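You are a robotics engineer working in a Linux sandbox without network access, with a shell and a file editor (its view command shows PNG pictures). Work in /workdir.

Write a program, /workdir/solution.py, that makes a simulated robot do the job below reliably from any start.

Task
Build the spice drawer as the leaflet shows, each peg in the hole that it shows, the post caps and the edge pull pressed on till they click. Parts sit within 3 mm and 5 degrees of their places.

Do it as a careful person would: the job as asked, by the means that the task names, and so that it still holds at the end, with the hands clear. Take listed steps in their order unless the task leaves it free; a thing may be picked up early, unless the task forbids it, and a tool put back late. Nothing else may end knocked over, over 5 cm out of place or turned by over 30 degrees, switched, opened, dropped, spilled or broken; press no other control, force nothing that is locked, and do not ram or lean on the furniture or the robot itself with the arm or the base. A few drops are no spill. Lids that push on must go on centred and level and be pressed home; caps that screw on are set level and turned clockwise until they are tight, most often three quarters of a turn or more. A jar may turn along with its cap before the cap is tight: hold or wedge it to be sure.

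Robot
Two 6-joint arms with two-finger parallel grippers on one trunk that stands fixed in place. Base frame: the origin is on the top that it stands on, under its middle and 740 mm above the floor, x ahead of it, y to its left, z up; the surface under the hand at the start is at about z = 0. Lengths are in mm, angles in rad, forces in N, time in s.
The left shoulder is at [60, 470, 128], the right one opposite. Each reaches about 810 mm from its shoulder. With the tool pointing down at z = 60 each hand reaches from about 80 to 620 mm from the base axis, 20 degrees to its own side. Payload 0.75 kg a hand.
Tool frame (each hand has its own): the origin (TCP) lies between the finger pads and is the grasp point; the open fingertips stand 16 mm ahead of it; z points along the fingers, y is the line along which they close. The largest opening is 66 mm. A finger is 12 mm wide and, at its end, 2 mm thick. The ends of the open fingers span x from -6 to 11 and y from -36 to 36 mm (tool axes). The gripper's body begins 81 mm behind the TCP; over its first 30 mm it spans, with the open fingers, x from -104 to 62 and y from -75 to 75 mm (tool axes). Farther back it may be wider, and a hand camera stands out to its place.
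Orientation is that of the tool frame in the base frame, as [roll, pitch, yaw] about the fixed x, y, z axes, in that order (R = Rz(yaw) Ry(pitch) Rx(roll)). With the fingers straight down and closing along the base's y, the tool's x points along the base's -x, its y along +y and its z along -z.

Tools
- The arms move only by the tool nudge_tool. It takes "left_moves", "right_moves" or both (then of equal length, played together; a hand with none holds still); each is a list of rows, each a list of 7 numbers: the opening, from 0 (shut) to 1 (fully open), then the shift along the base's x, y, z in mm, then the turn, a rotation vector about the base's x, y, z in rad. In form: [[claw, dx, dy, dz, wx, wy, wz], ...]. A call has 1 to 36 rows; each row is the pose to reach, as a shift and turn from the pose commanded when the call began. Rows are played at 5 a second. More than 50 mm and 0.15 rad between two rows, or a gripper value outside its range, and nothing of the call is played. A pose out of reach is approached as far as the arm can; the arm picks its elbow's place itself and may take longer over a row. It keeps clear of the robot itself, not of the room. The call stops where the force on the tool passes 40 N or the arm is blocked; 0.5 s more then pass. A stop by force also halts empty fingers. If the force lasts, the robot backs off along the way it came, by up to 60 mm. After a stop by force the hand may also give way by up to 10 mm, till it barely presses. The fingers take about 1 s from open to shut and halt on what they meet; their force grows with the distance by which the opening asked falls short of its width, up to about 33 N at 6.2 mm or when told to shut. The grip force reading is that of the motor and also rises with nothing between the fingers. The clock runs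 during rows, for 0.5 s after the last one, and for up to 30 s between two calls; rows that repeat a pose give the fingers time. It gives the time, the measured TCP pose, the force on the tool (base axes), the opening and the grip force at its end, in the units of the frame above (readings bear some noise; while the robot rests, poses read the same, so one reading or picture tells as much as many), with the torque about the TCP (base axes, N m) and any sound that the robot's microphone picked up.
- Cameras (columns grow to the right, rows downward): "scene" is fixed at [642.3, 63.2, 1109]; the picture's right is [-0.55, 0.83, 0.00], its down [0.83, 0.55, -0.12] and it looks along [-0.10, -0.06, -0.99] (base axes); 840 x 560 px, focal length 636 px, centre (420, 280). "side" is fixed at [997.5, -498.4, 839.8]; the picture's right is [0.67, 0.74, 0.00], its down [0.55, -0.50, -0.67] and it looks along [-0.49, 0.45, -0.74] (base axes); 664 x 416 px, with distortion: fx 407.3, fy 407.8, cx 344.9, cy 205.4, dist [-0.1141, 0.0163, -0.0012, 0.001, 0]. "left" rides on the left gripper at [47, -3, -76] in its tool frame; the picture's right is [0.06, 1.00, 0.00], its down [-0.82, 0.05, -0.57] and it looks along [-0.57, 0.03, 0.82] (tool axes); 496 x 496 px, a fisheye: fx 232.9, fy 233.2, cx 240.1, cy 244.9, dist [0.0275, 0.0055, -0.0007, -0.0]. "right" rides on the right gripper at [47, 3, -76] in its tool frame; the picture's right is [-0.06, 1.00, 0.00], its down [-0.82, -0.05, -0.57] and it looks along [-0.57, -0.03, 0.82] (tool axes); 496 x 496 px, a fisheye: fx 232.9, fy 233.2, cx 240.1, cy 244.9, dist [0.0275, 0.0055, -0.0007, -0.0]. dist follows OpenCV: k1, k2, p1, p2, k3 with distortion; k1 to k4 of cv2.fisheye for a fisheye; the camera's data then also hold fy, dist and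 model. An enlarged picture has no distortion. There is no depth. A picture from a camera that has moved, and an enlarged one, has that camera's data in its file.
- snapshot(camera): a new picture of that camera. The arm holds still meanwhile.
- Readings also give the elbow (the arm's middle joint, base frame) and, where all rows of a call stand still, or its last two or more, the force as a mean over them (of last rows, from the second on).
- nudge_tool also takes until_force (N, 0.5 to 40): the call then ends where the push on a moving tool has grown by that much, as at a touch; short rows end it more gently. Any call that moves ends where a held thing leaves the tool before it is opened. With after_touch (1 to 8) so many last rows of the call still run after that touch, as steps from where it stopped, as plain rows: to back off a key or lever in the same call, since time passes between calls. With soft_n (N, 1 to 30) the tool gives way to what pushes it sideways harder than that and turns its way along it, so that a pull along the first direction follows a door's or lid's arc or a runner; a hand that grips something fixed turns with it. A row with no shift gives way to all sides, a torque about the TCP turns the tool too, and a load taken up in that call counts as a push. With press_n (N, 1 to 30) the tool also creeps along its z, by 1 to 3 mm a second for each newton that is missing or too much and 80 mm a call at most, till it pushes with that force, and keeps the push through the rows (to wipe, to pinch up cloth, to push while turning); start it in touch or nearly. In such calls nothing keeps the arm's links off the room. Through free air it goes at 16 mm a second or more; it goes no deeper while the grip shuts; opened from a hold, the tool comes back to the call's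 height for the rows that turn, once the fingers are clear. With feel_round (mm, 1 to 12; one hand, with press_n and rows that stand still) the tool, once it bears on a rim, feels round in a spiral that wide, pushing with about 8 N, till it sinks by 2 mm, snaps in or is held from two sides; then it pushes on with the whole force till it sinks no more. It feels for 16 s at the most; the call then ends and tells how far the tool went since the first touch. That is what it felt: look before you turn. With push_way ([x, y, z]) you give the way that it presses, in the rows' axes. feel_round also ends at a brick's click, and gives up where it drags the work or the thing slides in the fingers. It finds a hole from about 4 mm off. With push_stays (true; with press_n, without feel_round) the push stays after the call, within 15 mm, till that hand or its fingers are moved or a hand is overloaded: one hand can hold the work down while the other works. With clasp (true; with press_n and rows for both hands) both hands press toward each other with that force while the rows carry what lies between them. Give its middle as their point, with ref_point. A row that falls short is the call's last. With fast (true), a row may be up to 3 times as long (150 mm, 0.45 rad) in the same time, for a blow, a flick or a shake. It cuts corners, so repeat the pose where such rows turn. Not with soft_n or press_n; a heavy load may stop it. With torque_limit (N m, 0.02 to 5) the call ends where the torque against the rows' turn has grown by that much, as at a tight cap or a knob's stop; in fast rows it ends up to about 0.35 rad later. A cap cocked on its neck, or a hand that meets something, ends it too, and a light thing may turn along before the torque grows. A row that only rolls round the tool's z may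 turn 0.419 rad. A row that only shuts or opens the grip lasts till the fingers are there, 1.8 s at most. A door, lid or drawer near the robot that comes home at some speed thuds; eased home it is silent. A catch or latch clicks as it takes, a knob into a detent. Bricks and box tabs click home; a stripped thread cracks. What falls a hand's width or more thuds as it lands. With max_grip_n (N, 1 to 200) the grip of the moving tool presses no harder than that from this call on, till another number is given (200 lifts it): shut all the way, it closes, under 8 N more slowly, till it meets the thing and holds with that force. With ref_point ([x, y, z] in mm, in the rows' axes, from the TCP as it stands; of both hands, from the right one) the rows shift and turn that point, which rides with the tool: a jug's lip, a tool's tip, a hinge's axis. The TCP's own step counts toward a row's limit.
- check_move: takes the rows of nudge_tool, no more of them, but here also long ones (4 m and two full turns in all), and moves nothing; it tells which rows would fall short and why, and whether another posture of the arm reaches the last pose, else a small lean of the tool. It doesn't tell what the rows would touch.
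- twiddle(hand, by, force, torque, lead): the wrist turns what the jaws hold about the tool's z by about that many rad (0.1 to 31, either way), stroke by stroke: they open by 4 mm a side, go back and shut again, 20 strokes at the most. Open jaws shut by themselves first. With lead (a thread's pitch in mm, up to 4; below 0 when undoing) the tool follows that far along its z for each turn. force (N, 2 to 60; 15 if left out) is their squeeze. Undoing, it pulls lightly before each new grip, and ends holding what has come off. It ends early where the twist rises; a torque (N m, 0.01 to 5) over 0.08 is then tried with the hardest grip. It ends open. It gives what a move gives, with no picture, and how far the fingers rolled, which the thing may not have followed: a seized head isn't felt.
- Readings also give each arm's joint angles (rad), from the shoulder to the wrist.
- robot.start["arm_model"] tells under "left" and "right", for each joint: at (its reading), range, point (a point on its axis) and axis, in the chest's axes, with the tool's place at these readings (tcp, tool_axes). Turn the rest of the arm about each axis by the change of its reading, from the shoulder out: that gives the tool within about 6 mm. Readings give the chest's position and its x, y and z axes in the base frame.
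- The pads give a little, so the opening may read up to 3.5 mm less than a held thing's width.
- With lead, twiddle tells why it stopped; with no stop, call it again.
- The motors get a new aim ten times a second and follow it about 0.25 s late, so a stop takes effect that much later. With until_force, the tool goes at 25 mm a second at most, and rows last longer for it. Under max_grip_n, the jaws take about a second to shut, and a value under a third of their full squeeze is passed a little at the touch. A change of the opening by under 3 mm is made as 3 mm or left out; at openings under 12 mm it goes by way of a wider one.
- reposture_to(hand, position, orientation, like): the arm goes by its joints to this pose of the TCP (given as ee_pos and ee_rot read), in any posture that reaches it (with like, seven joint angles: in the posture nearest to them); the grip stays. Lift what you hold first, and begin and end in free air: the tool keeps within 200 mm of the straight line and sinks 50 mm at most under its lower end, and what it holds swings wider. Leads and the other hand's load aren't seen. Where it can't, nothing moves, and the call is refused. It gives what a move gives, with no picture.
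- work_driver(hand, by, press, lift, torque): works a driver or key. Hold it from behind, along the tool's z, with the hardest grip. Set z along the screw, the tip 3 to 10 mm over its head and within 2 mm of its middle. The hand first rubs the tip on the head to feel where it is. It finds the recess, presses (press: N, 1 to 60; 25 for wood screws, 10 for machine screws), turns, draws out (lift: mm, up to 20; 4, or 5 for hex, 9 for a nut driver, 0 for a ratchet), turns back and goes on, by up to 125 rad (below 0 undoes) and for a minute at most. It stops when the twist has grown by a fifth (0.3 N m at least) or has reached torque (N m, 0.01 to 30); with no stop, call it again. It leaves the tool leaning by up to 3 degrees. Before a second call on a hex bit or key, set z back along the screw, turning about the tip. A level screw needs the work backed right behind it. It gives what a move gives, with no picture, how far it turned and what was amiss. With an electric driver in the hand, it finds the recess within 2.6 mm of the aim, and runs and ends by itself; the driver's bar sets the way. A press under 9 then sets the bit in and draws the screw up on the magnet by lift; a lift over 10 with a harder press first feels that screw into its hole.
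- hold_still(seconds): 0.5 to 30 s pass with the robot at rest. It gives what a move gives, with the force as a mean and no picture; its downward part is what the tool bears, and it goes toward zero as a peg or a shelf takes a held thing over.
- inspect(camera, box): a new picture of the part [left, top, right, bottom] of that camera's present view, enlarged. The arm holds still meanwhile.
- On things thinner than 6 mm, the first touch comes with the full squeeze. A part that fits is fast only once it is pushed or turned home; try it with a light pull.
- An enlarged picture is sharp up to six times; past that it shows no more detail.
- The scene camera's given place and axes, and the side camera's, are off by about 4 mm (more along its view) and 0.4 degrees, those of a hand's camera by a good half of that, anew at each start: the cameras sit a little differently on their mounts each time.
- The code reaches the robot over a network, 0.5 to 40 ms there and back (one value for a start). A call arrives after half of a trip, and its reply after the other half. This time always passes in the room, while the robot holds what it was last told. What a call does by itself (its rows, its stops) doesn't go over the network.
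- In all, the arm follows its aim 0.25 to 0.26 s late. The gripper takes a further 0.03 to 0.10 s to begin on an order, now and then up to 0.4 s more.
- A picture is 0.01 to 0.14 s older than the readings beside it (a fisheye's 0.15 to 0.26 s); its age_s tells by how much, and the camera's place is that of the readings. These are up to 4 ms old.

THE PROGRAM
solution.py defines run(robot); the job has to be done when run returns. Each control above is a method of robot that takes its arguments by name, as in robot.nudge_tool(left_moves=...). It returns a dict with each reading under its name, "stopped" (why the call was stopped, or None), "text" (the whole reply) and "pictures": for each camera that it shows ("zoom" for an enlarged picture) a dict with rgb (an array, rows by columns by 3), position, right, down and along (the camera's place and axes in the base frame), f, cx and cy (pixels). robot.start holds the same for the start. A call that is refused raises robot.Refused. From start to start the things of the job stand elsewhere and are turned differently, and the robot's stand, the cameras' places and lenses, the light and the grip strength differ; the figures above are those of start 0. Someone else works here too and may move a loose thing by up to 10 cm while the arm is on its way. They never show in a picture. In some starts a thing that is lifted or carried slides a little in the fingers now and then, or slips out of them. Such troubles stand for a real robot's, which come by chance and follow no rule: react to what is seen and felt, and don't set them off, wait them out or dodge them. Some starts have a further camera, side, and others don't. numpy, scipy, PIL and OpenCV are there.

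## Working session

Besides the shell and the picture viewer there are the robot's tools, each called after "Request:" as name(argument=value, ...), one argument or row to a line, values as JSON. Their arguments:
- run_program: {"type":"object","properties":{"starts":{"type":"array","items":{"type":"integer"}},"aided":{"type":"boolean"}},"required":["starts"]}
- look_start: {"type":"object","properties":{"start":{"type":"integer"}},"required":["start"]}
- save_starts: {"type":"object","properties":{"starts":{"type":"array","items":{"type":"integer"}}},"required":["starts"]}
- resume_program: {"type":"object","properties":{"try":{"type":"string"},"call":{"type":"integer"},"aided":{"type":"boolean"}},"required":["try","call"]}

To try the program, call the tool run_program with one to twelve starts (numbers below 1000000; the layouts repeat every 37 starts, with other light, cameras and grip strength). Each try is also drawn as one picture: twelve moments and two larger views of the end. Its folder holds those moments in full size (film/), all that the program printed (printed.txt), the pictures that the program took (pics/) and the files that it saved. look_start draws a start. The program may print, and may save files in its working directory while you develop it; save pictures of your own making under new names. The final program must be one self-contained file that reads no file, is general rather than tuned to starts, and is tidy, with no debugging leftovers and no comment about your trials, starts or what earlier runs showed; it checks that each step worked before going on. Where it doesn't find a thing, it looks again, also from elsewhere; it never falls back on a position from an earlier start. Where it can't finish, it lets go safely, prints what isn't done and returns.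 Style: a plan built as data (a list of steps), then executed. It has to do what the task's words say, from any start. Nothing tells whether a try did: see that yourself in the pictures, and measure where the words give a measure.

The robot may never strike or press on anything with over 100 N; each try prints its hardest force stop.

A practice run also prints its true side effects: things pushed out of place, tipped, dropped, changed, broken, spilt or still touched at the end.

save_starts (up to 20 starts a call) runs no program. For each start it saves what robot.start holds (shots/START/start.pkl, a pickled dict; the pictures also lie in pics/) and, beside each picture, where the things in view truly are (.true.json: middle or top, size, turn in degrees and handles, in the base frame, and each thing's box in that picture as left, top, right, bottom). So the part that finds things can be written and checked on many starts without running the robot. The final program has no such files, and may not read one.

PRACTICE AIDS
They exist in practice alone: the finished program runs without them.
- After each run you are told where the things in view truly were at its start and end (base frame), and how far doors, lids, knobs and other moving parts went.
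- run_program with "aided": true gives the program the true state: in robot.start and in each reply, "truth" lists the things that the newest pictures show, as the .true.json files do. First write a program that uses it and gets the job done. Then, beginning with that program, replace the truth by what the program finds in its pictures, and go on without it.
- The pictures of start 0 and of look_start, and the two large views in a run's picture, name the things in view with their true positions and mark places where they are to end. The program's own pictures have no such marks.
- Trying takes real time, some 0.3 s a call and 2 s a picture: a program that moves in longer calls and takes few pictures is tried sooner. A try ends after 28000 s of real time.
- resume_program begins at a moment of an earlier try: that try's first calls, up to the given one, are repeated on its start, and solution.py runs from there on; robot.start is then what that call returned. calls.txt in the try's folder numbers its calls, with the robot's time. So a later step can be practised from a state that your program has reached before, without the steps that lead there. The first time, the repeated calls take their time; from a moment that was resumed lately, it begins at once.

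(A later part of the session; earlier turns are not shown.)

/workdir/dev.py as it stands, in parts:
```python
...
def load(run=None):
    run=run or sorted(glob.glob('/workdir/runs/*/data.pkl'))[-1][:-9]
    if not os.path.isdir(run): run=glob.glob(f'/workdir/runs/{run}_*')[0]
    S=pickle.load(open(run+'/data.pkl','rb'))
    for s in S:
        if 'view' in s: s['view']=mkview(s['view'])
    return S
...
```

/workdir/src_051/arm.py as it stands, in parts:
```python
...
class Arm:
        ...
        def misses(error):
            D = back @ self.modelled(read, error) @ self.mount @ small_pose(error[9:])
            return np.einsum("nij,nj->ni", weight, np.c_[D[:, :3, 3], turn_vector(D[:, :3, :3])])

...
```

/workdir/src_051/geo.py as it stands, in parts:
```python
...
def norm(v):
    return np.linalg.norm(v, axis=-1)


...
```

```bash
cd /workdir; cat src/shapes.py | sed -n 130,215p; cat src/devhooks.py; cat exp/run.py; cat rp.py
```

```text
        def crosses(boxes, d):
            a, b = (boxes[None, :, 0] + 0.03 - eye) / d[:, None], (boxes[None, :, 1] - 0.03 - eye) / d[:, None]
            return (np.maximum(np.minimum(a, b).max(2), 0) < np.minimum(np.maximum(a, b).min(2), 1)).any(1)

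        near = crosses(self.bounds[None], d)
        d = d[near]
        if len(d):
            hit = crosses(self.boxes[((eye < self.boxes[:, 0]) | (eye > self.boxes[:, 1])).any(1)], d)
            for r, z0, z1 in self.rods:
                a, b = (d[:, :2] ** 2).sum(1), d[:, :2] @ eye[:2]
                root = np.sqrt(np.maximum(b * b - a * (eye[:2] @ eye[:2] - (r - 0.05) ** 2), 0))
                s, u = (z0 + 0.03 - eye[2]) / d[:, 2], (z1 - 0.03 - eye[2]) / d[:, 2]
                hit |= np.maximum((-b - root) / a, np.maximum(np.minimum(s, u), 0)) < np.minimum((-b + root) / a, np.minimum(np.maximum(s, u), 1))
            hidden[near] = hit
        return hidden


class Group:
    """Shapes that move as one, each at its pose in the group's frame."""

    def __init__(self, members):
        self.members = [(shape, T, inv(T)) for shape, T in members]
        self.hulls = [apply(T, hull) for shape, T in members for hull in shape.hulls]
        self.corners = np.vstack(self.hulls)
        self.middle = (self.corners.min(0) + self.corners.max(0)) / 2

    def edges(self, eye):
        parts = [(T, shape.edges(apply(back, eye))) for shape, T, back in self.members]
        columns = zip(*[(apply(T, e.points), e.directions @ T[:3, :3].T, e.spacing, e.inset @ T[:3, :3].T) for T, e in parts])
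        return Edges(*map(np.concatenate, columns))

    def hides(self, eye, P):
        return np.any([shape.hides(apply(back, eye), apply(back, P)) for shape, _, back in self.members], 0)


class Lines:
    """Straight edges that hide nothing."""

    def __init__(self, segments):
        self.points = np.vstack([np.linspace(a, b, int(norm(np.subtract(b, a)) / 0.5)) for a, b in segments])
        self.directions = np.vstack([np.tile(unit(np.subtract(b, a)), (int(norm(np.subtract(b, a)) / 0.5), 1)) for a, b in segments])

    def edges(self, eye):
        return Edges(self.points, self.directions, np.full(len(self.points), 0.5), 0 * self.points)

    def hides(self, eye, P):
        return np.zeros(len(P), bool)


def panel(length, height, ribs=()):
    return Shape([box(-length / 2, length / 2, -3, 3, 0, height)] + rib_pairs(ribs, 3))


def rib_pairs(places, face):
    return [box(x + d - 2, x + d + 2, face, face + 5, 0.5, RIB_HEIGHT) for x in places for d in (-5.5, 5.5)]


RIB_HEIGHT, POST_HEIGHT, NOTCH_HEIGHT = 52.0, 80.0, 67.5
BOARD_TOP, TRAY_TOP, RACK_TOP = 22.0, 19.0, 9.0
SOCKETS = [(x, y) for x in (-108, 108) for y in (-128, 128)]
HOLES = [(x, y) for x in (-66, -22, 22, 66) for y in (30, 64, 98)]
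TRAY_ROW = (-81, -27, 27, 81)
RACK_SLOTS = [(-150, 8.7)] + [(x, 3.6) for x in (-100, -50, 0, 50, 100)]

BOTTOM = Shape([box(-120, 120, -140, 140, -14.8, 0)], round_holes=[(x, y, 0, 4.75) for x, y in HOLES],
               square_holes=[(x, y, 0, 6.3) for x, y in SOCKETS])
TRAY = Shape([box(-135, 135, -110, 110, -14, 0)], round_holes=[(-30, y, 0, 4.75) for y in TRAY_ROW],
             square_holes=[(-100, y, 0, 6.3) for y in TRAY_ROW])
RACK = Shape([box(-175, 125, -110, 110, -9, 0)] + [box(x + s * half, x + s * (half + 8), y - 19.6, y + 19.6, 0, 19.6)
                                                    for x, half in RACK_SLOTS for y in (-75, 75) for s in (-1, 1)])
LEAFLET = Shape([box(-3, 0, -210, 210, 0, 300)], spacing=2.0)
PEG = Shape(rods=[(8.9, 0, 53.3), (7.35, 53.3, 55), (4.45, -11.2, 0)], spacing=0.5)
POST = Shape([box(-5, 11, -11, 5, 0, 80), box(-11, -5, -11, -3.5, 0, 80), box(-11, -3.5, 3.5, 11, 0, 80), box(3.5, 11, 5, 11, 0, 80),
              square(5.7, -13.7, 0)], spacing=0.5)
CAP = Shape([square(14.25, 0.03, 4), square(14.25, -8.1, -0.03)], rounding=(1.0, 0.4), spacing=0.5)
CAP_HOLLOW = Lines([[apply(rot_z(k * np.pi / 2), (x, 11.5, -8.15)) for x in (-10, 10)] for k in range(4)])
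PULL = Shape([box(x0, x1, -40, 40, z0, z1) for x0, x1, z0, z1 in [(-11.2, 11.17, 0.03, 2.6), (11.23, 29.4, 0.03, 2.6), (-11.2, -8.5, -9.8, -0.03),
                                                                  (8.5, 11.2, -9.8, -0.03), (27, 29.4, -6, -0.03)]], rounding=0.5, spacing=0.5)
FRONT = Shape([box(-116.5, 116.5, -8, 8, 0, NOTCH_HEIGHT), box(-116.5, -41, -8, 8, NOTCH_HEIGHT, 70), box(41, 116.5, -8, 8, NOTCH_HEIGHT, 70),
               box(-122.5, 122.5, -3, 3, 0, 65)] + rib_pairs([0], 8))
BACK, RIBBED, PLAIN = panel(245, 70, [0]), panel(205, 70, [-35, 35]), panel(205, 70)
LONG, SHORT = panel(204, 54, [-37.5, 32.5]), panel(121, 54)

import pickle, os, time, traceback
np.set_printoptions(precision=1, suppress=True, linewidth=220)
LOG=open(os.environ.get('DEVLOG','log.txt'),'w'); T0=time.time(); CALLS=[0]; SHOT=[0]; PICDIR=os.environ.get('DEVPIC','seen'); os.makedirs(PICDIR,exist_ok=True)
TRUTH=[]
def log(*a): print(*a,file=LOG,flush=True)
def vec(T): d=as_vector(T); return np.r_[d[:3],d[3:]/DEG]
def called(name,arguments,reply):
    CALLS[0]+=1
    if reply.get('truth'): TRUTH[:]=reply['truth']
    extra=[l[:260] for l in reply['text'].split('\n') if l.strip() and not l.startswith(('left_','right_','time','chest','Picture','picture'))]
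    if name not in('snapshot','inspect') and (reply.get('stopped') or any(k in reply['text'] for k in('heard','short'))): log('   !',CALLS[0],name,[e for e in extra if 'joints allow' not in e])
def overlay(sight,view,scale=1):
    im=np.ascontiguousarray((255*(view.rgb[...,::-1]/255.)**.7).astype(np.uint8))
    if scale!=1: im=cv2.resize(im,None,fx=scale,fy=scale,interpolation=cv2.INTER_CUBIC)
    for b in sight.bodies:
        if not b.used: continue
        P,D=sight.outline(b,view,6/scale)
        if not len(P): continue
        _,uv,n=sight.normals(b,view,P,D); pl,st=sight.steps(view,uv,n,3)
        for p,o in zip(uv,((st>FAINT*1.5)&(np.abs(pl)<1.3)).any(1)):
            q=np.round((p+.5)*scale-.5).astype(int); im[q[1]:q[1]+2,q[0]:q[0]+2]=(0,255,0) if o else (255,0,255)
    return im
def shown(tag,sight,bodies,free,cell):
    SHOT[0]+=1; ims=[overlay(sight,v,1 if v.width>600 or len(sight.views)>2 else 1.3) for v in sight.views]
    cv2.imwrite('%s/%03d.jpg'%(PICDIR,SHOT[0]),np.hstack(ims),[1,85])
    txt=[]
    for t,b in bodies.items():
        if isinstance(t,str):
            if b.sigma is not None: txt.append('cam%s %s'%(t[0],vec(inv(cell.eye(t))@b.T)))
        elif b.used and t is None: txt.append('%.2f/%d %s'%(b.score,b.count,vec(b.T)))
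        elif b.used and b.count:
            s='%s %.2f/%d'%(t.kind.name.split()[0],b.score,b.count)
            if t not in free and t.kind is not BOTTOM_KIND and (b.score>.4 or b.count<40): continue
            if t in free:
                before=inv(t.holder.camera_in_tool)@t.local if b.carrier else t.T; s+=' %s'%vec(inv(before@b.pivot)@b.T@b.pivot)
                s+=truly(t,b.placed)
            txt.append(s)
    log('  #%d'%SHOT[0],tag,*txt)
KINDS={k.name:k for k in list(globals().values()) if isinstance(k,Kind)}
ARM_KEYS='mount error sightings bias aim meant aim_known trim push lead claw load_width grasp'.split()
def snapshot_state(cell):
    def ref(h): return None if h is None else h.hand if isinstance(h,Arm) else cell.things.index(h)
    return dict(things=[(t.kind.name,t.local,ref(t.holder),t.fitted) for t in cell.things],board=ref(cell.board),scene=cell.scene,wood=cell.wood,home=cell.home,calls=CALLS[0],
        now={k:v for k,v in cell.link.now.items() if k not in('pictures','text','arm_model','truth')},
        lenses={k:dict(v.__dict__,cache={},rgb=None) for k,v in cell.link.lenses.items()},
        arms={h:dict({k:getattr(a,k) for k in ARM_KEYS},load=ref(a.load)) for h,a in zip(SIDE,cell.arms)})
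def checkpoint(cell,tag,**extra):
    pickle.dump(dict(snapshot_state(cell),extra=extra),open('cp_%s.pkl'%tag,'wb'))
    log('== checkpoint',tag,'call',CALLS[0],'robot time',cell.link.now['time'],'real %.0f'%(time.time()-T0),'cpu %.0f'%time.process_time())
def dump(cell,views,free,used,offsets):
    if os.environ.get('DEVLOG'): return
    import hashlib; ix=cell.things.index
    pickle.dump(dict(snapshot_state(cell),views=[dict(v.__dict__,cache={},rgb=hashlib.md5(np.ascontiguousarray(v.rgb).tobytes()).hexdigest()) for v in views],
        free={ix(t):s for t,s in free.items()},used=[ix(t) for t in used],offsets=next((k for k,v in globals().items() if v is offsets and v is not None),None)),open('%s/%03d.pkl'%(PICDIR,SHOT[0]+1),'wb'))
def restore(robot,path):
    d=pickle.load(open(path,'rb')); cell=Cell.__new__(Cell); L=cell.link=Link.__new__(Link); L.robot=robot; L.clicks=0; L.now=dict(robot.start if robot else d['now']); L.lenses={}
    for k,v in d['lenses'].items(): L.lenses[k]=View.__new__(View); L.lenses[k].__dict__.update(v)
    cell.arms=[Arm(L,h) for h in SIDE]; arms=dict(zip(SIDE,cell.arms)); cell.arms[0].other,cell.arms[1].other=cell.arms[::-1]; cell.scene,cell.wood,cell.random=d['scene'],d['wood'],np.random.default_rng(0); CALLS[0]=d['calls']
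    cell.things=[Thing(KINDS[k],T) for k,T,_,_ in d['things']]
    def ref(h): return None if h is None else arms[h] if isinstance(h,str) else cell.things[h]
    for t,(_,_,h,f) in zip(cell.things,d['things']): t.holder,t.fitted=ref(h),f
    for h,a in arms.items(): a.grasp=SAME; a.__dict__.update(d['arms'][h]); a.load=ref(a.load)
    cell.board=ref(d['board']); cell.home=d.get('home',cell.board.T); cell.last_views=[]
    if not isinstance(cell.wood,dict): cell.wood={'scene':cell.wood}
    return cell,d.get('extra',d)
MISSES=[]
def tripped(cell):
    SHOT[0]+=1
    try: cv2.imwrite('%s/%03d.jpg'%(PICDIR,SHOT[0]),cell.link.close_up('scene',cell.scene,around((450,0,0),260)).rgb[...,::-1]); log('  #%d at the trouble'%SHOT[0])
    except Exception as e: log(e)
def missed(arm,miss):
    d=(jacobian(arm.meant)@miss)[:3]; MISSES.append((arm.hand,arm.load.kind.name if arm.load else '',arm.meant,miss,arm.trim,d))
    if norm(d)>3.5: log('   miss',arm.hand[0],d,(miss*1e3).round())
def truly(t,W):
    same=[x for x in TRUTH if t.kind.name in x['name']]
    if not same: return ''
    m=apply(W,t.kind.shape.middle); x=min(same,key=lambda x:norm(x['centre']-m))
    return ' err%s'%(m-x['centre'])

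def run(robot):
    try:
        if RESUME: cell,extra=restore(robot,RESUME); holes,first=extra['holes'],extra['next']
        else:
            cell=Cell(robot); holes=take_stock(cell); first=0; checkpoint(cell,'00',holes=holes,next=0)
            log('holes',holes); log('things',*[(t.kind.name,apply(t.T,t.kind.shape.middle)) for t in cell.things if t.kind in (PEG_KIND,FRONT_KIND)])
        steps=plan(holes)
        for step in steps[:first]:
            if isinstance(step,Step): step.part=min([t for t in cell.things if t.kind is step.kind and t.fitted],key=lambda t:gap(t.local,step.place)[0])
            else: step.done=True
        def first_undone(): return next((i for i,s in enumerate(steps) if not s.done),99)
        for _ in range(30):
            i=first_undone()
            if i>=LAST: break
            log('STEP',i,steps[i])
            insist(cell,advance,steps)
            checkpoint(cell,'%02d'%first_undone(),holes=holes,next=first_undone())
        print('reached',first_undone())
    except Exception: log(traceback.format_exc()); print(traceback.format_exc()[-300:])
    pickle.dump(MISSES,open('misses.pkl','wb'))
"""offline replay of from_hand dumps"""
import os,sys,glob,hashlib,pickle,json
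os.environ['DEVLOG']='/tmp/devlog.txt'; os.environ['DEVPIC']='/tmp/seen'
for _f in 'geo cam shapes fit find kinds plan arm cell survey carry work main devhooks'.split():
    exec(compile(open(f'/workdir/src/{_f}.py').read(),f'/workdir/src/{_f}.py','exec'))
np.set_printoptions(precision=1, suppress=True, linewidth=200)
def pic_index(run):
    f=run+'/index.pkl'
    if not os.path.exists(f):
        pickle.dump({hashlib.md5(np.ascontiguousarray(cv2.imread(p)[...,::-1]).tobytes()).hexdigest():p for p in glob.glob(run+'/pics/*.png')},open(f,'wb'))
    return pickle.load(open(f,'rb'))
def case(run,n):
    run=glob.glob('/workdir/runs/%s*'%run)[0] if not os.path.isdir(run) else run
    cell,d=restore(None,'%s/seen/%03d.pkl'%(run,n)); ix=pic_index(run); views=[]
    for v in d['views']:
        w=View.__new__(View); w.camera=d.get('hand'); w.__dict__.update(v); w.rgb=np.ascontiguousarray(cv2.imread(ix[v['rgb']])[...,::-1]); views.append(w)
    T=cell.things
    cell.last_views=views
    return cell,list(zip(views[::2],views[1::2])),{T[i]:s for i,s in d['free'].items()},[T[i] for i in d['used']],globals().get(d.get('offsets'))
def cases(run): return sorted(int(os.path.basename(p)[:3]) for p in glob.glob('/workdir/runs/%s*/seen/*.pkl'%run))
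def residuals(sight,body,view,reach=4):
    """edge points (body frame), outward-signed misses in mm, ok mask"""
    P,D=sight.outline(body,view,3); X,uv,n=sight.normals(body,view,P,D); pl,st=sight.steps(view,uv,n,reach)
    G=np.stack([((view.project(X+0.05*e)-uv)*n).sum(1)/0.05 for e in np.eye(3)],1)@sight.in_camera(body,view)[:3,:3]
    return P,D,G,pl,st
```

```bash
cd /workdir; cat src/arm.py
```

```text
# ---------------------------------------------------------------- the arms

class Trouble(Exception):
    """A move or a check that didn't come out as it should."""


class Snag(Trouble):
    """A part that is still in the hand hasn't gone into its place."""


class NoWay(Trouble):
    """No arm can bring a part to its place as things stand."""


class Link:
    """The robot's controls, with the latest readings."""

    def __init__(self, robot):
        self.robot, self.now, self.clicks = robot, dict(robot.start), 0
        self.lenses = {camera: View(camera, picture) for camera, picture in robot.start["pictures"].items()}

    def call(self, name, **arguments):
        try:
            reply = getattr(self.robot, name)(**arguments)
        except self.robot.Refused as refusal:
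            raise Trouble(f"{name} was refused: {refusal}") from None
        self.now.update(reply)
        self.clicks += sum(line.startswith("heard") and ("snap" in line or "click" in line) for line in reply["text"].splitlines())
        called(name, arguments, reply)  #dev
        return reply

    def picture(self, camera):
        return View(camera, self.call("snapshot", camera=camera)["pictures"][camera])

    def close_up(self, camera, T, points, most=6.0):
        """An enlarged picture of the points, from the camera at T."""
        frame = self.lenses[camera].box_round(T, points, most)
        return View(camera, self.call("inspect", camera=camera, box=[int(round(b)) for b in frame])["pictures"]["zoom"])


class Arm:
    """One arm. Poses given to it are true ones: it learns how its readings err, and allows for its joints' sag and friction."""

    ERROR_SPREAD = np.r_[np.array([1.5, 1.0, 1.0, 3, 3, 4]) * DEG, 10, 10, 3, 0.4, 0.4, 0.6, np.full(3, 0.25 * DEG)]
    # In mrad: a joint's sag and friction, as a constant and for each metre of the hand's lever about it.
    SAG = np.array([[0, -6.6, 0, 0, 0, 0], [0, 55.6, 31.1, 132, 95, 0]])
    FRICTION = np.array([[5.2, 0, 7.8, 1.5, 1.4, 4.2], [0, 26.5, 0, 0, 0, 0]])
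    STIFFNESS = np.array([43.0, 265.0, 227.0, 78.0, 37.0, 10.0]) * 1e3

    def __init__(self, link, hand):
        self.link, self.hand, self.side, self.base, self.other = link, hand, SIDE[hand], SHOULDER[hand], None
        self.mount = inv(self.read_pose()) @ link.lenses[hand].T
        self.error, self.sightings, self.bias = np.zeros(15), [], SAME
        self.aim, self.meant, self.aim_known = self.read_joints(), self.read_joints(), False
        self.trim, self.lead, self.push, self.claw = np.zeros(6), np.zeros(6), np.zeros(6), 1.0
        self.load, self.load_width, self.grasp = None, 0.0, SAME

    def reading(self, name):
        return self.link.now[f"{self.hand}_{name}"]

    def read_pose(self):
        return pose(self.reading("ee_pos"), Rotation.from_euler("xyz", self.reading("ee_rot")).as_matrix())

    def read_joints(self):
        return joints(self.base, self.read_pose())

    @property
    def width(self):
        return self.reading("width")

    @property
    def holds(self):
        return self.width > self.load_width - 4

    def modelled(self, read, error):
        return forward(self.base + error[6:9], read + error[:6])

    @property
    def shoulder(self):
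        return self.base + self.error[6:9]

    def posture(self, T):
        """The true joint angles with the tool at T."""
        return joints(self.shoulder, T)

    @property
    def T(self):
        """Where the tool truly is."""
        return self.bias @ self.modelled(self.read_joints(), self.error)

    @property
    def camera_in_tool(self):
        return self.mount @ small_pose(self.error[9:])

    @property
    def camera(self):
        return self.T @ self.camera_in_tool

    @property
    def shapes(self):
        """The hand and the links, each with its pose."""
        hand = Shape(finger_boxes(self.width + 1) + HAND_BODY, spacing=1e3)
        return [(hand, self.T), *zip(LINKS, link_poses(self.shoulder, self.read_joints() + self.error[:6]))]

    def joints_for(self, T):
        """What the joints read with the tool truly at T."""
        return self.posture(inv(self.bias) @ T) - self.error[:6]

    def learn(self, camera, spread):
        """Takes in where the camera was seen to be, and fits the errors of the readings anew."""
        floor = np.diag(np.r_[0.5, 0.5, 0.5, np.full(3, 0.12 * DEG)] ** 2)
        self.sightings.append((self.read_joints(), inv(camera), np.linalg.cholesky(np.linalg.inv(spread + floor)).T))
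        read, back, weight = (np.array(column) for column in zip(*self.sightings))

        def misses(error):
            D = back @ self.modelled(read, error) @ self.mount @ small_pose(error[9:])
            return np.einsum("nij,nj->ni", weight, np.c_[D[:, :3, 3], turn_vector(D[:, :3, :3])])

        for _ in range(2):
            r = misses(self.error)
            J = np.stack([(misses(self.error + d) - r) * 1e3 for d in np.diag(self.ERROR_SPREAD * 1e-3)], -1)
            w = 1 / (1 + (r ** 2).sum(1) / 20) if len(r) > 4 else np.ones(len(r))
            H = np.einsum("n,nij,nik->jk", w, J, J) + np.eye(15)
            g = np.einsum("n,nij,ni->j", w, J, r) + self.error / self.ERROR_SPREAD
            self.error = self.error - np.linalg.solve(H, g) * self.ERROR_SPREAD

    def correct(self, camera):
        """Makes up, for moves nearby, what is left between the model and where the camera was seen to be."""
        self.bias = squared_up(camera @ inv(self.modelled(self.read_joints(), self.error) @ self.camera_in_tool))

    def levers(self, q, force, point):
        """The torque in each joint of a force at a point of the tool."""
        return np.r_[force, np.cross(forward(self.base, q)[:3, :3] @ point, force)] @ jacobian(q)

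    def slack(self, q):
        """How far weight pulls each joint past its aim, and how far friction lets it stand off from there."""
        lever = self.levers(q, -UP, (0, 0, -130)) / 1000
        sag = (self.SAG[0] + self.SAG[1] * lever) / 1000 + self.trim
        if self.load:
            shape = self.load.kind.shape
            sag += self.levers(q, -UP * shape.weight, apply(self.load.local, shape.middle)) / self.STIFFNESS
        return sag, (self.FRICTION[0] + self.FRICTION[1] * np.abs(lever)) / 1000

    def rows(self, aims):
        start, poses = forward(self.base, self.aim), forward(self.base, np.array(aims))
        return np.c_[np.full(len(poses), self.claw), poses[:, :3, 3] - start[:3, 3], turn_vector(poses[:, :3, :3] @ start[:3, :3].T)].tolist()

    def lose_aim(self):
        """After a stop the robot takes the place where the arm stands for its aim."""
        self.aim, self.push, self.aim_known = self.read_joints(), np.zeros(6), False
        self.stand()

    def renew_aim(self):
        """In free air, gives the arm an aim that is known again."""
        if not self.aim_known:
            aim = self.read_joints() - self.slack(self.read_joints())[0]
            T = forward(self.base, aim)
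            self.link.call("reposture_to", hand=self.hand, position=T[:3, 3].tolist(),
                           orientation=Rotation.from_matrix(T[:3, :3]).as_euler("xyz").tolist())
            self.aim, self.aim_known = aim, True
            self.stand()

    def play(self, aims):
        return play(self.link, {self: aims})

    def aims_along(self, path, forces=(0, 0, 0), point=(0, 0, 0)):
        """Aims that lead each joint along the path by as much as friction holds it back, with a point of the tool pushing, eased in."""
        aims, before = [], self.push
        for i, (q, force) in enumerate(zip(path, np.broadcast_to(forces, (len(path), 3)))):
            sag, friction = self.slack(q)
            self.push = before + (self.levers(q, force, point) / self.STIFFNESS - before) * min(1, (i + 1) / min(4, len(path)))
            self.lead = np.clip(self.lead + 4 * (q - self.meant), -friction, friction)
            self.meant = q
            aims.append(np.clip(q + self.lead + self.push - sag, JOINT_LOW, JOINT_HIGH))
        return aims

    def line(self, poses, speed):
        """Joint angles, a row apart, along straight lines from where the arm is meant to be through the poses."""
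        way = [self.bias @ self.modelled(self.meant, self.error)]
        for goal in poses:
            start = way[-1]
            distance, angle = gap(start, goal)
            count = int(max(1, np.ceil(distance / speed), np.ceil(angle / min(0.12, speed / 150))))
            way += [blend(start, goal, (i + 1) / count) for i in range(count)]
        return self.joints_for(np.array(way[1:]))

    def glide(self, path):
        """Follows joint angles through free air, and trims the sag by where the arm comes to rest."""
        aims = self.aims_along(path)
        if not self.play(aims + aims[-1:]):
            raise Trouble(f"a move of the {self.hand} arm was cut short ({self.link.now['stopped']})")
        miss = self.read_joints() - self.meant
        missed(self, miss)  #dev
        if norm((jacobian(self.meant) @ miss)[:3]) > 18:
            self.lose_aim()
            raise Trouble(f"the {self.hand} arm fell short")
        self.trim = 0.9 * self.trim + 0.2 * np.clip(miss, -0.01, 0.01)
        self.stand()

    def stand(self):
        """Takes the place where the arm stands for the one that is meant."""
        self.meant = self.read_joints()
        sag, friction = self.slack(self.meant)
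        self.lead = np.clip(self.aim - self.push + sag - self.meant, -friction, friction)

    def go(self, *poses, speed=25.0):
        self.glide(self.line(poses, speed))

    def swing(self, *postures):
        """Goes through the joint angles, straight in joint space and easing at each."""
        path = [self.meant]
        for q in postures:
            count = int(np.abs((q - path[-1]) * [1, 1, 0.8, 0.6, 0.6, 0.6]).max() / 0.06) + 3
            path += list(path[-1] + (q - path[-1]) * (1 - np.cos(np.linspace(0, np.pi, count + 1)[1:, None])) / 2)
        self.glide(path[1:])

    def bear(self, poses, force, point, speed=3.0):
        """Goes through poses with a point of the tool pushing by a force; says whether it ran to the end."""
        path = list(self.line(poses, speed))
        return self.play(self.aims_along(path + path[-1:] * max(1, 4 - len(path)), force, point))

    def give(self, point):
        """The matrix that tells how far a point of the tool gives to a force."""
        J = np.array([self.levers(self.meant, axis, point) for axis in np.eye(3)])
        return J / self.STIFFNESS @ J.T

    def slack_aims(self, weight=0.0):
        """Aims that take the strain off the arm where it stands, but for a weight with which it bears down."""
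        self.stand()
        self.lead = np.zeros(6)
        return self.aims_along([self.meant] * 4, -UP * weight)

    def relax(self, weight=0.0):
        self.play(self.slack_aims(weight))

    def grip(self, width, rows=1):
        self.claw = min(1.0, width / 66)
        self.play([self.aim] * rows)


def play(link, aims):
    """Sends the arms' joint aims together, a row for each and more where they lie far apart; says whether all were played."""
    arms, steps = list(aims), []
    way = np.array([[arm.aim, *aims[arm]] for arm in arms]).transpose(1, 0, 2)
    for last, aim in zip(way, way[1:]):
        distance, angle = np.max([gap(forward(arm.base, a), forward(arm.base, b)) for arm, a, b in zip(arms, last, aim)], 0)
        steps += list(np.linspace(last, aim, int(max(distance / 42, angle / 0.13)) + 2)[1:])
    for first in range(0, len(steps), 36):
        batch = dict(zip(arms, np.transpose(steps[first:first + 36], (1, 0, 2))))
        stopped = link.call("nudge_tool", **{arm.hand + "_moves": arm.rows(batch[arm]) for arm in arms})["stopped"]
        for arm in arms:
            arm.aim = batch[arm][-1]
            if stopped:
                arm.lose_aim()
        if stopped:
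            return False
    return True
```

```bash
cd /workdir; grep -n "stance\|pinch\|tips\|slid\|TROUBLE\|follow drawer\|believed\|  seen" runs/051_start80/log.txt | sed -E 's/ +/ /g; s/\[ /[/g; s/array//g' | cut -c1-230 | head -60; echo; grep -n "stance\|pinch\|tips\|slid\|TROUBLE.*slipped from\|believed\|  seen" runs/051_start81/log.txt | sed -E 's/ +/ /g; s/\[ /[/g; s/array//g' | cut -c1-230 | head -24
```

```text
9: follow drawer bottom 0.94 [0. 0. -0. -0. -0. -0.] from home [0. 0. -0. -0. -0. -0.]
34: follow drawer bottom 0.94 [-0. 0. -0. -0. -0. -0.] from home [0. 0. -0. -0. -0. -0.]
45: follow drawer bottom 0.94 [0. -0. -0. -0. -0. 0.] from home [0. 0. -0. -0. -0. -0.]
58: follow drawer bottom 0.94 [-0. 0. -0. -0. -0. 0.] from home [0. 0. -0. -0. -0. -0.]
65: follow drawer bottom 0.90 [-0. 0. -0. -0. -0. 0.] from home [-0. 0. -0. -0. -0. -0.]
75: follow drawer bottom 0.94 [0. -0. -0. -0. -0. -0.] from home [0. 0. -0. -0. -0. -0.]
82: follow drawer bottom 0.92 [0. 0. -0. -0. -0. -0.] from home [0. 0.1 -0. -0. -0. -0. ]
101: follow drawer bottom 0.94 [-0. -0. -0. -0. -0. 0.] from home [0. 0. -0. -0. -0. -0.]
104: stance [-31.5 -7.2 0. 0. 0. 18. ] 32.2 room 10.0 as is 82.7
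105: pinch left 2.3 [-80. 148. -10.] [-0.3 -0.9 -10. ]
106: pinch right 1.7 [50. -148. -10.] [4.5 1.6 -8.8]
111: tips [([-80.8, 148.3, -12.6]), ([48.3, -143.2, -5.1])] [([-8.9, 11.9, 2.7]), ([-4.4, -5.6, 0.7])] [([0., 0., 0.]), ([0., 0., 0.])]
112: tips [([-80.3, 147.3, -12.4]), ([50.5, -143.6, -4.4])] [([-7. , 12.5, 5.8]), ([-3.4, -8.1, 0.8])] [([0., 0., 0.]), ([0., 0., 0.])]
113: tips [([-80.2, 147.3, -12.4]), ([49.2, -142.8, -1.2])] [([-4.9, 11.6, 7.1]), ([2.1, -10.8, -1.7])] [([0., 0., 0.]), ([0., 0., 0.])]
114: tips [([-78.2, 139.8, -7.8]), ([31.9, -85.8, 6.3])] [([4.1, 2.7, 1.6]), ([-1.7, -1. , 0.4])] [([0., 0., 0.]), ([0., 0., 0.])]
115:TROUBLE the drawer bottom slipped from between the fingertips call 163
123: follow drawer bottom 0.94 [1.2 -7.2 -0. -0. -0. 4.2] from home [1.2 -7.1 -0. -0. -0. 4.2]
147: stance [-29.9 14.1 0. 0. 0. -28.2] 40.1 room 10.0 as is 84.9
148: pinch left 0.6 [0. 148. -10.] [1.3 -3.7 -9.2]
149: pinch right 0.9 [-80. -148. -10.] [0. 1. -10.]
154: tips [([1.3, 144. , -11.3]), ([-80.1, -144.1, -2.8])] [([-6.9, 7.3, 3.1]), ([-2.7, -5.4, 0.1])] [([0., 0., 0.]), ([0., 0., 0.])]
155: tips [([1.3, 144. , -11.5]), ([-79. , -144.2, -2.8])] [([-3.7, 8.9, 3.8]), ([-0.6, -7.5, -0.4])] [([0., 0., 0.]), ([0., 0., 0.])]
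156: tips [([-1.5, 138.5, -10.7]), ([-91.9, -108.9, 7.9])] [([-2.3, 9.3, -0.9]), ([0.1, 0.3, -1.9])] [([0., 0., 0.]), ([0., 0., 0.])]
157: tips [([-9.4, 132.4, -12.6]), ([-94. , -111. , 7.6])] [([-5.7, 10.4, 0.3]), ([4.3, 1.9, -1.3])] [([0., 0., 0.]), ([0., 0., 0.])]
158:TROUBLE the drawer bottom slipped from between the fingertips call 213
166: follow drawer bottom 0.94 [0. -8.3 -0. -0. -0. 0. ] from home [1.8 -15.5 -0. -0. -0. 4.2]
187: stance [-29.9 22.4 0. 0. 0. -28.2] 36.9 room 10.0 as is 88.9
188: pinch left 0.5 [0. 148. -10.] [1.3 -3.7 -9.2]
189: pinch right 1.0 [-55. -148. -10.] [0. 1. -10.]
193: tips [([1.7, 144.1, -11.4]), ([-55.3, -143.6, -1.4])] [([-2.1, 5.2, 0.6]), ([-2.5, -4.2, -0.2])] [([0., 0., 0.]), ([0., 0., 0.])]
194: tips [([2.2, 144.1, -11.1]), ([-53.5, -143.7, -1.7])] [([-3.6, 10. , 2.7]), ([0.9, -6.4, -0.2])] [([0., 0., 0.]), ([0., 0., 0.])]
195: tips [([-1.3, 137.6, -10.4]), ([-65.6, -102.2, 10.8])] [([-4.1, 9.4, -0.5]), ([0.8, 0.2, -1.3])] [([0., 0., 0.]), ([0., 0., 0.])]
196: tips [([-8.6, 130.5, -11.9]), ([-70.1, -107.4, 10. ])] [([-4.9, 10. , 0.1]), ([4. , 3.9, 0.3])] [([0., 0., 0.]), ([0., 0., 0.])]
197:TROUBLE the drawer bottom slipped from between the fingertips call 259
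204: follow drawer bottom 0.93 [0.1 -8.7 -0. -0. -0. 0. ] from home [2.5 -24.2 -0. -0. -0. 4.3]
213: stance [-32.7 19.5 0. 0. 0. 13.7] 33.9 room 10.0 as is 82.6
214: pinch left 0.5 [-80. 148. -10.] [0. -2. -9.8]
215: pinch right 2.2 [0. -148. -10.] [2.9 0.5 -9.6]
220: tips [([-81. , 145.9, -12.4]), ([-1.4, -142.4, -2.4])] [([-6.9, 9.5, 2.1]), ([-6.7, -6. , 1. ])] [([0., 0., 0.]), ([0., 0., 0.])]
221: tips [([-80.4, 145.6, -12.5]), ([-0.1, -142.3, -2. ])] [([-6.9, 13.5, 0.8]), ([-1. , -6.9, 2.8])] [([0., 0., 0.]), ([0., 0., 0.])]
222: tips [([-82.9, 139.1, -12.4]), ([-16.1, -91.4, 9.4])] [([-0.1, 6.4, 2.5]), ([1.4, 1.6, -1.2])] [([0., 0., 0.]), ([0., 0., 0.])]
223: tips [([-84. , 134.9, -9. ]), ([-15. , -90.2, 11.9])] [([3.3, -0.4, -0.6]), ([-2.1, -1.1, -0.4])] [([0., 0., 0.]), ([0., 0., 0.])]
224:TROUBLE the drawer bottom slipped from between the fingertips call 290
231: follow drawer bottom 0.93 [-0.7 -9.1 -0. -0. -0. 2.5] from home [2.5 -33.3 -0. -0. -0. 6.8]
240: stance [-30.7 30. 0. 0. 0. -30.8] 38.1 room 10.0 as is 99.9
241: pinch left 0.5 [0. 148. -10.] [1.9 -3.4 -9.2]
242: pinch right 2.5 [-30. -148. -10.] [0.3 2. -9.8]
247: tips [([-0.2, 144.4, -10.1]), ([-29.1, -143.8, -1.5])] [([-9.2, 10.6, 4.5]), ([-2. , -3.6, 0.5])] [([0., 0., 0.]), ([0., 0., 0.])]
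248: tips [([0. , 144.3, -10.1]), ([-29.7, -143.9, -2. ])] [([-8.2, 13.1, 6. ]), ([-3.9, -7.6, 0.3])] [([0., 0., 0.]), ([0., 0., 0.])]
249: tips [([-3.2, 138.2, -7.8]), ([-39.4, -96.3, 10.9])] [([-2.2, 8.3, 0.6]), ([5., 2., -1.])] [([0., 0., 0.]), ([0., 0., 0.])]
250: tips [([-13.3, 129.1, -9.2]), ([-44.9, -102.7, 9.6])] [([-6.1, 9.7, 1.3]), ([4.9, 2.3, -0.5])] [([0., 0., 0.]), ([0., 0., 0.])]
251:TROUBLE the drawer bottom slipped from between the fingertips call 321
258: follow drawer bottom 0.92 [-1.1 -10.3 0. -0. -0. 0.7] from home [2.7 -43.6 0. -0. -0. 7.5]
267: stance [-25.7 52.1 0. 0. 0. 4.5] 39.2 room 5.3 as is 82.3
268: pinch left 0.5 [-58.1 148. -10. ] [0. -2. -9.8]
269: pinch right 2.6 [-21.9 -148. -10. ] [1. 0. -10.]
274: tips [([-58.1, 144.8, -12. ]), ([-24.5, -143.6, -3.4])] [([-5.8, 9. , 1.5]), ([-4.3, -4.3, 2.3])] [([0., 0., 0.]), ([0., 0., 0.])]
275: tips [([-58. , 144.8, -12.1]), ([-24.4, -143.5, -3.5])] [([-9.2, 13.9, 4.3]), ([-0.1, -5.8, 3.5])] [([0., 0., 0.]), ([0., 0., 0.])]
276: tips [([-57.4, 143. , -12.6]), ([-33.9, -94.3, 4.9])] [([-5.7, 13.4, 2.1]), ([4.1, 2.7, 0.2])] [([0., 0., 0.]), ([0., 0., 0.])]
277: tips [([-61. , 133.3, -9.1]), ([-35.7, -94.3, 5.8])] [([3.8, -0.4, -0.9]), ([5.6, 3.6, -0.1])] [([0., 0., 0.]), ([0., 0., 0.])]

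108: stance [-30.1 -11.7 -0. 0. 0. -24. ] 15.0 room 10.0 as is 66.9
109: pinch left 0.6 [0. 148. -10.] [1.6 -4.5 -8.8]
110: pinch right 0.9 [-55. -148. -10.] [0. 1. -10.]
113: tips [([1.7, 143.2, -10.8]), ([-55.7, -146.5, -12. ])] [([-1.6, 3.4, 0.4]), ([-7.9, -8.8, 1.7])] [([0., 0., 0.]), ([0., 0., 0.])]
114: tips [([1.5, 142.8, -11. ]), ([-55.8, -146.6, -12.1])] [([-1.4, 8.7, 1.2]), ([-7.6, -13.5, 2. ])] [([0., 0., 0.]), ([0., 0., 0.])]
115: tips [([1.6, 142.6, -12.5]), ([-55.7, -146.8, -12.1])] [([-1.2, 13.2, 0.8]), ([-4.6, -11.5, 4.6])] [([0., 0., 0.]), ([0., 0., 0.])]
116: tips [([-1.8, 140.5, -14.5]), ([-49.4, -149.2, -10.8])] [([-2.8, 11.5, -0.5]), ([6.2, -7.9, -0.2])] [([0., 0., 0.]), ([0., 0., 0.])]
117: slid 0.2 [1.4 -1.6 0. 0. -0. 1.9]
118: tips [([-0.1, 142.5, -14.4]), ([-51.8, -147. , -11. ])] [([-1.6, 13.5, -0.5]), ([4.5, -7.8, 1.5])] [([0.9, -0.4, 0. ]), ([-1.3, 0. , 0. ])]
119: slid 0.5 [1.2 0.1 0. -0. -0. 1.1]
120: tips [([1.8, 143.5, -14.4]), ([-54.6, -145.9, -11.1])] [([-2.2, 12.8, 0.1]), ([2.4, -7.7, 2. ])] [([1.5, -0.9, 0. ]), ([-2.2, -0.1, 0. ])]
121: slid 0.8 [0.7 0.7 -0. 0. 0. 0.2]
122: tips [([2. , 144.2, -14.3]), ([-57.4, -145.3, -11. ])] [([-1. , 11.9, -1.8]), ([1.1, -7.6, 1.4])] [([1.5, -0.9, 0. ]), ([-2.6, -0.3, 0. ])]
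123: slid 1 [-0.6 1.2 -0. 0. -0. -0.4]
124: believed [-0.6 1.2 0. -0. 0. -0.4]
139: seen [22.6 2.2 -0. -0. -0. 0.4]
140: stance [-32. 20.1 0. 0. 0. 47.6] 18.5 room 4.9 as is 44.2
141: pinch left 1.5 [-55. 148. -10.] [0. -2. -9.8]
142: pinch right 2.3 [25. -148. -10.] [2.8 1. -9.6]
146: tips [([-54.8, 144.1, -10.1]), ([26.3, -145.9, -9.9])] [([-2.6, 5.2, 0.3]), ([-8.9, -9.3, 5.2])] [([0., 0., 0.]), ([0., 0., 0.])]
147: tips [([-54.1, 143.8, -10.2]), ([26.5, -145.6, -9.8])] [([-1.7, 8.4, 0.1]), ([-10.2, -13.2, 4.1])] [([0., 0., 0.]), ([0., 0., 0.])]
148: tips [([-53. , 143.7, -11.4]), ([28.4, -144.3, -9.3])] [([5.1, 9.8, 1.3]), ([-7.3, -12.1, 3.9])] [([0., 0., 0.]), ([0., 0., 0.])]
149: tips [([-51.3, 148.3, -11.9]), ([25. , -142. , -6.8])] [([8.1, 6. , -0.7]), ([-10.4, -15.3, 6.4])] [([0., 0., 0.]), ([0., 0., 0.])]
150: slid 0.2 [0.7 3.9 0. 0. 0. -0.8]
```

```bash
cd /workdir; sed -n '1,32p;104,113p;147,156p' runs/051_start80/log.txt | sed -E 's/ +/ /g; s/\[ /[/g; s/array//g' | cut -c1-200; cat big.py tr.py
```

```text
 miss l [0.1 0.5 6.4] [20. 1. -22. -23. 11. 15.]
 miss r [0.1 -0.2 10.5] [-25. 4. -39. 30. 24. -19.]
 #1 fit scene 0.79/440 [297.8 -15.6 4.9 1.1 -30.2 4.5]
 #2 fit scene 0.28/445 [269. -7.5 -0.5 3. -29.2 12.1]
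 #3 fit scene 0.73/2296 [530.6 -328.5 9. 0. -0. 0.1]
 #4 fit scene 0.86/1450 [513.9 281.7 19. 0. -0. 0.1]
 #5 fit scene 0.57/1253 [514.1 227.6 19. -0. -0. 0.1]
 #6 fit scene 0.94/633 [540.3 -7.3 22. -0. -0. 9. ]
 follow drawer bottom 0.94 [0. 0. -0. -0. -0. -0.] from home [0. 0. -0. -0. -0. -0.]
 #7 fit scene 0.77/2858 [530.6 -328.4 9. 0. -0. 0.1]
 follow rack 0.77 [-0. 0.1 -0. 0. -0. 0. ] 
 #8 fit scene 0.81/2010 [513.9 281.6 19. 0. -0. 0.1]
 follow tray 0.81 [-0.1 -0. 0. 0. -0. -0. ] 
 #9 above back 0.77/306 [-0.1 -0.1 -0. -0.1 0. -0. ] err[6. 6.4 -0. ] ribbed 0.77/304 [0.2 -0.1 0. -0. 0. -0. ] err[6. 6.2 0. ] plain 0.78/227 [-0.1 0.1 0. -0.1 -0. 0. ] err[5.5 6.5 0. ] long 0.78/284
 #10 above cap 0.91/148 [0.1 -0. -0. 0. 0. -0. ] cap 0.82/151 [0.1 -0.4 -0. 0. 0. -0. ] cap 0.79/154 [0.1 -0.8 -0. 0. 0. 0.1] cap 0.67/157 [0.1 -0.5 -0. 0. 0. 0.1] post 0.91/117 [-0.1 0.1 -0. -0. 0. 0
 #11 fit scene 0.29/118 [249.2 640. 8.9 90.1 -0.3 -0.3]
 #12 fit scene 0.31/119 [249. 593.5 8.9 0.4 127.1 127.1]
 #13 fit scene 0.29/118 [249.2 640. 8.9 90.1 -0.3 -0.3]
 #14 fit scene 0.31/119 [248.9 593.5 8.9 0.4 127. 127.1]
 #15 fit scene 0.29/118 [249.2 640. 8.9 90.1 -0.3 -0.3]
 #16 fit scene 0.31/119 [248.9 593.6 8.9 0.4 127. 127.2]
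 #17 fit scene 0.29/118 [249.2 640. 8.9 90.1 -0.3 -0.3]
 #18 fit scene 0.31/119 [249. 593.5 8.9 0.4 127. 127.1]
mount [0.8 -0.4 -5. 0. 0. -0. ] 0.9443472609262069
 #19 cal drawer 0.81/266 caml [5.9 0.8 -3.7 -0.8 0.4 -1.3]
 cal 0.84 [5.9 0.8 -3.7 -0.8 0.4 -1.3] [0. -0.3 -0.1 -0.1 -0. 0. ]
 #20 cal drawer 0.84/224 caml [1.7 -1. -0.9 -0.4 0. -0.3]
 cal 0.84 [1.7 -1. -0.9 -0.4 0. -0.3] [0.7 -0.3 -0.4 -0.1 -0. -0.2]
 #21 cal drawer 0.87/174 caml [-0.2 -0.5 1.6 0.2 -0.2 -0.2]
 cal 0.87 [-0.2 -0.5 1.6 0.2 -0.2 -0.2] [0.1 -0.4 0.8 0.1 -0.1 -0. ]
 #22 cal drawer 0.86/207 caml [-0.1 -0.4 0.2 0.2 -0.1 0.2]
 cal 0.86 [-0.1 -0.4 0.2 0.2 -0.1 0.2] [0. -0.2 0.1 0.1 -0.1 0.1]
 stance [-31.5 -7.2 0. 0. 0. 18. ] 32.2 room 10.0 as is 82.7
 pinch left 2.3 [-80. 148. -10.] [-0.3 -0.9 -10. ]
 pinch right 1.7 [50. -148. -10.] [4.5 1.6 -8.8]
 #49 hand l drawer 0.90/343 caml [-0. -0.6 -0.9 -0.4 -0.2 0. ]
 miss r [-0.2 0.3 6.7] [1. -1. -25. 1. 37. -6.]
 #50 hand r drawer 0.94/350 camr [0.2 0.1 -0.3 -0.1 0. -0.2]
 miss r [-1.7 -0.1 6.5] [2. -8. -12. -2. 33. 1.]
 tips [([-80.8, 148.3, -12.6]), ([48.3, -143.2, -5.1])] [([-8.9, 11.9, 2.7]), ([-4.4, -5.6, 0.7])] [([0., 0., 0.]), ([0., 0., 0.])]
 tips [([-80.3, 147.3, -12.4]), ([50.5, -143.6, -4.4])] [([-7. , 12.5, 5.8]), ([-3.4, -8.1, 0.8])] [([0., 0., 0.]), ([0., 0., 0.])]
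 tips [([-80.2, 147.3, -12.4]), ([49.2, -142.8, -1.2])] [([-4.9, 11.6, 7.1]), ([2.1, -10.8, -1.7])] [([0., 0., 0.]), ([0., 0., 0.])]
 stance [-29.9 14.1 0. 0. 0. -28.2] 40.1 room 10.0 as is 84.9
 pinch left 0.6 [0. 148. -10.] [1.3 -3.7 -9.2]
 pinch right 0.9 [-80. -148. -10.] [0. 1. -10.]
 #75 hand l drawer 0.94/287 caml [-0.1 -0.5 -0.3 -0.2 -0.1 -0.1]
 miss r [-0.3 0.5 8.7] [2. -4. -23. -1. 29. 4.]
 #76 hand r drawer 0.95/279 camr [-0.1 1.5 -0.6 0.6 0.2 0.1]
 miss r [0.3 -2. 8.8] [-3. -15. -4. -2. 18. 2.]
 tips [([1.3, 144. , -11.3]), ([-80.1, -144.1, -2.8])] [([-6.9, 7.3, 3.1]), ([-2.7, -5.4, 0.1])] [([0., 0., 0.]), ([0., 0., 0.])]
 tips [([1.3, 144. , -11.5]), ([-79. , -144.2, -2.8])] [([-3.7, 8.9, 3.8]), ([-0.6, -7.5, -0.4])] [([0., 0., 0.]), ([0., 0., 0.])]
 tips [([-1.5, 138.5, -10.7]), ([-91.9, -108.9, 7.9])] [([-2.3, 9.3, -0.9]), ([0.1, 0.3, -1.9])] [([0., 0., 0.]), ([0., 0., 0.])]
import sys,cv2,numpy as np
run=sys.argv[1]; k=[int(c) for c in sys.argv[2].split(',')]; rows=[]
for n in sys.argv[3:]:
    im=cv2.imread('/workdir/runs/%s/seen/%03d.jpg'%(run,int(n))); h=im.shape[0]
    for i in k:
        c=im[:,i*h:(i+1)*h]
        if c.shape[1]==h: c=cv2.resize(c,(560,560),interpolation=cv2.INTER_CUBIC); cv2.putText(c,n,(5,20),0,.6,(0,255,255),2); rows.append(c)
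while len(rows)%3: rows.append(0*rows[0])
cv2.imwrite('/workdir/v/a.jpg',np.vstack([np.hstack(rows[i:i+3]) for i in range(0,len(rows),3)]),[1,90])
import sys,cv2,numpy as np
ims=[]
for a in sys.argv[1:]:
    r,n=a.split(':'); im=cv2.imread('/workdir/runs/%s/seen/%03d.jpg'%(r,int(n))); im=cv2.resize(im,(840,560)); cv2.putText(im,a,(5,20),0,.6,(0,255,255),2); ims.append(im)
while len(ims)%2: ims.append(0*ims[0])
cv2.imwrite('/workdir/v/a.jpg',np.vstack([np.hstack(ims[i:i+2]) for i in range(0,len(ims),2)]),[1,85])
```

```bash
cd /workdir; cat > m1.py <<'E'
import pickle,glob,numpy as np,sys
np.set_printoptions(precision=0,suppress=True,linewidth=200)
for f in sorted(glob.glob('runs/05[01]*/misses.pkl')):
    M=pickle.load(open(f,'rb'))
    for h in('left','right'):
        m=[x for x in M if x[0]==h]
        if len(m)<10: continue
        miss=np.array([x[3] for x in m])*1e3; trim=np.array([x[4] for x in m])*1e3; d=np.array([x[5] for x in m])
        print(f[5:16],h[0],len(m),'tot mean',(miss+trim).mean(0),'sd',(miss+trim).std(0),'miss sd',miss.std(0),'d mean',d.mean(0),'d95 %.1f'%np.percentile(np.linalg.norm(d,axis=1),95))
E
./py m1.py | sed -E 's/ +/ /g; s/\. / /g; s/\.\]/]/g; s/\[ /[/g'
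```

```text
051_start77 l 188 tot mean [-0 -0 2 0 0 -0] sd [2 2 4 3 4 4] miss sd [2 2 4 3 4 4] d mean [-0 -0 -0] d95 2.5
051_start77 r 187 tot mean [-0 -0 -2 -1 2 0] sd [2 3 5 4 4 4] miss sd [2 3 5 4 4 4] d mean [0 -0 0] d95 2.5
051_start78 l 184 tot mean [0 1 -1 1 1 -1] sd [3 4 6 4 4 5] miss sd [3 4 6 4 4 5] d mean [0 -0 0] d95 3.0
051_start78 r 169 tot mean [-0 1 1 -0 -0 -0] sd [3 4 7 4 5 5] miss sd [4 4 8 4 5 5] d mean [-0 -0 -0] d95 3.1
051_start79 l 175 tot mean [1 2 -0 1 -0 -1] sd [2 3 4 3 4 4] miss sd [2 3 4 3 4 4] d mean [0 0 -0] d95 2.1
051_start79 r 161 tot mean [-0 -0 1 0 0 -1] sd [2 3 5 3 4 4] miss sd [2 3 5 3 4 4] d mean [-0 0 0] d95 2.0
051_start80 l 46 tot mean [0 0 -1 0 1 -1] sd [4 2 5 5 3 5] miss sd [4 2 5 5 3 5] d mean [-0 -0 0] d95 2.4
051_start80 r 45 tot mean [-1 -7 -27 -6 32 13] sd [4 18 26 9 22 17] miss sd [4 18 22 8 17 16] d mean [1 -0 8] d95 15.0
051_start81 l 197 tot mean [1 1 0 -0 0 1] sd [3 4 6 5 4 6] miss sd [3 4 6 5 4 6] d mean [0 0 -0] d95 3.0
051_start81 r 186 tot mean [-0 -0 2 -0 -0 -1] sd [2 4 7 4 5 5] miss sd [2 4 7 4 5 5] d mean [-0 -0 -0] d95 2.8
051_start82 l 209 tot mean [-0 -0 1 1 -0 -1] sd [3 3 5 3 4 4] miss sd [3 3 5 4 4 4] d mean [-0 -0 0] d95 2.8
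051_start82 r 209 tot mean [0 -1 0 -1 2 1] sd [3 3 6 4 4 5] miss sd [3 3 6 4 4 5] d mean [-0 -0 0] d95 2.2
051_start83 l 192 tot mean [0 1 1 0 -0 1] sd [3 2 5 4 4 4] miss sd [3 2 4 4 4 4] d mean [-0 -0 -0] d95 3.0
051_start83 r 187 tot mean [0 -1 3 -0 -0 1] sd [3 3 5 4 4 4] miss sd [3 3 5 4 4 4] d mean [-0 0 -0] d95 1.9
051_start84 l 164 tot mean [1 1 -2 1 2 1] sd [3 3 5 5 4 6] miss sd [3 3 5 5 4 6] d mean [-0 -0 0] d95 2.5
051_start84 r 158 tot mean [-1 -1 3 0 -1 -2] sd [3 3 6 4 5 4] miss sd [3 3 6 4 5 4] d mean [-0 -0 -0] d95 2.5
051_start85 l 160 tot mean [0 1 -3 1 2 0] sd [3 4 8 4 5 5] miss sd [3 4 9 4 5 5] d mean [0 -0 0] d95 3.1
051_start85 r 142 tot mean [-1 -2 4 0 0 -2] sd [3 4 8 4 5 6] miss sd [3 4 7 4 5 5] d mean [-0 -0 -0] d95 3.1
051_start86 l 123 tot mean [0 4 -5 1 2 -1] sd [2 3 6 3 4 4] miss sd [2 3 6 3 3 4] d mean [0 -0 0] d95 2.9
051_start86 r 99 tot mean [-2 1 -1 -1 1 0] sd [4 3 6 5 4 4] miss sd [4 3 6 5 5 4] d mean [-0 -0 0] d95 2.4
051_start87 l 167 tot mean [0 0 -0 0 1 -0] sd [2 3 5 4 4 4] miss sd [2 3 5 4 4 4] d mean [-0 0 0] d95 2.3
051_start87 r 150 tot mean [-1 2 -2 -0 1 -0] sd [3 3 5 4 4 5] miss sd [3 3 5 4 4 5] d mean [0 0 0] d95 2.2
051_start88 l 169 tot mean [-1 1 -4 0 3 -2] sd [3 3 7 5 4 6] miss sd [3 3 6 5 4 6] d mean [0 -0 0] d95 3.3
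051_start88 r 152 tot mean [1 -1 3 -0 -1 1] sd [4 4 6 5 5 7] miss sd [4 4 6 5 5 7] d mean [-0 0 -0] d95 3.2
```

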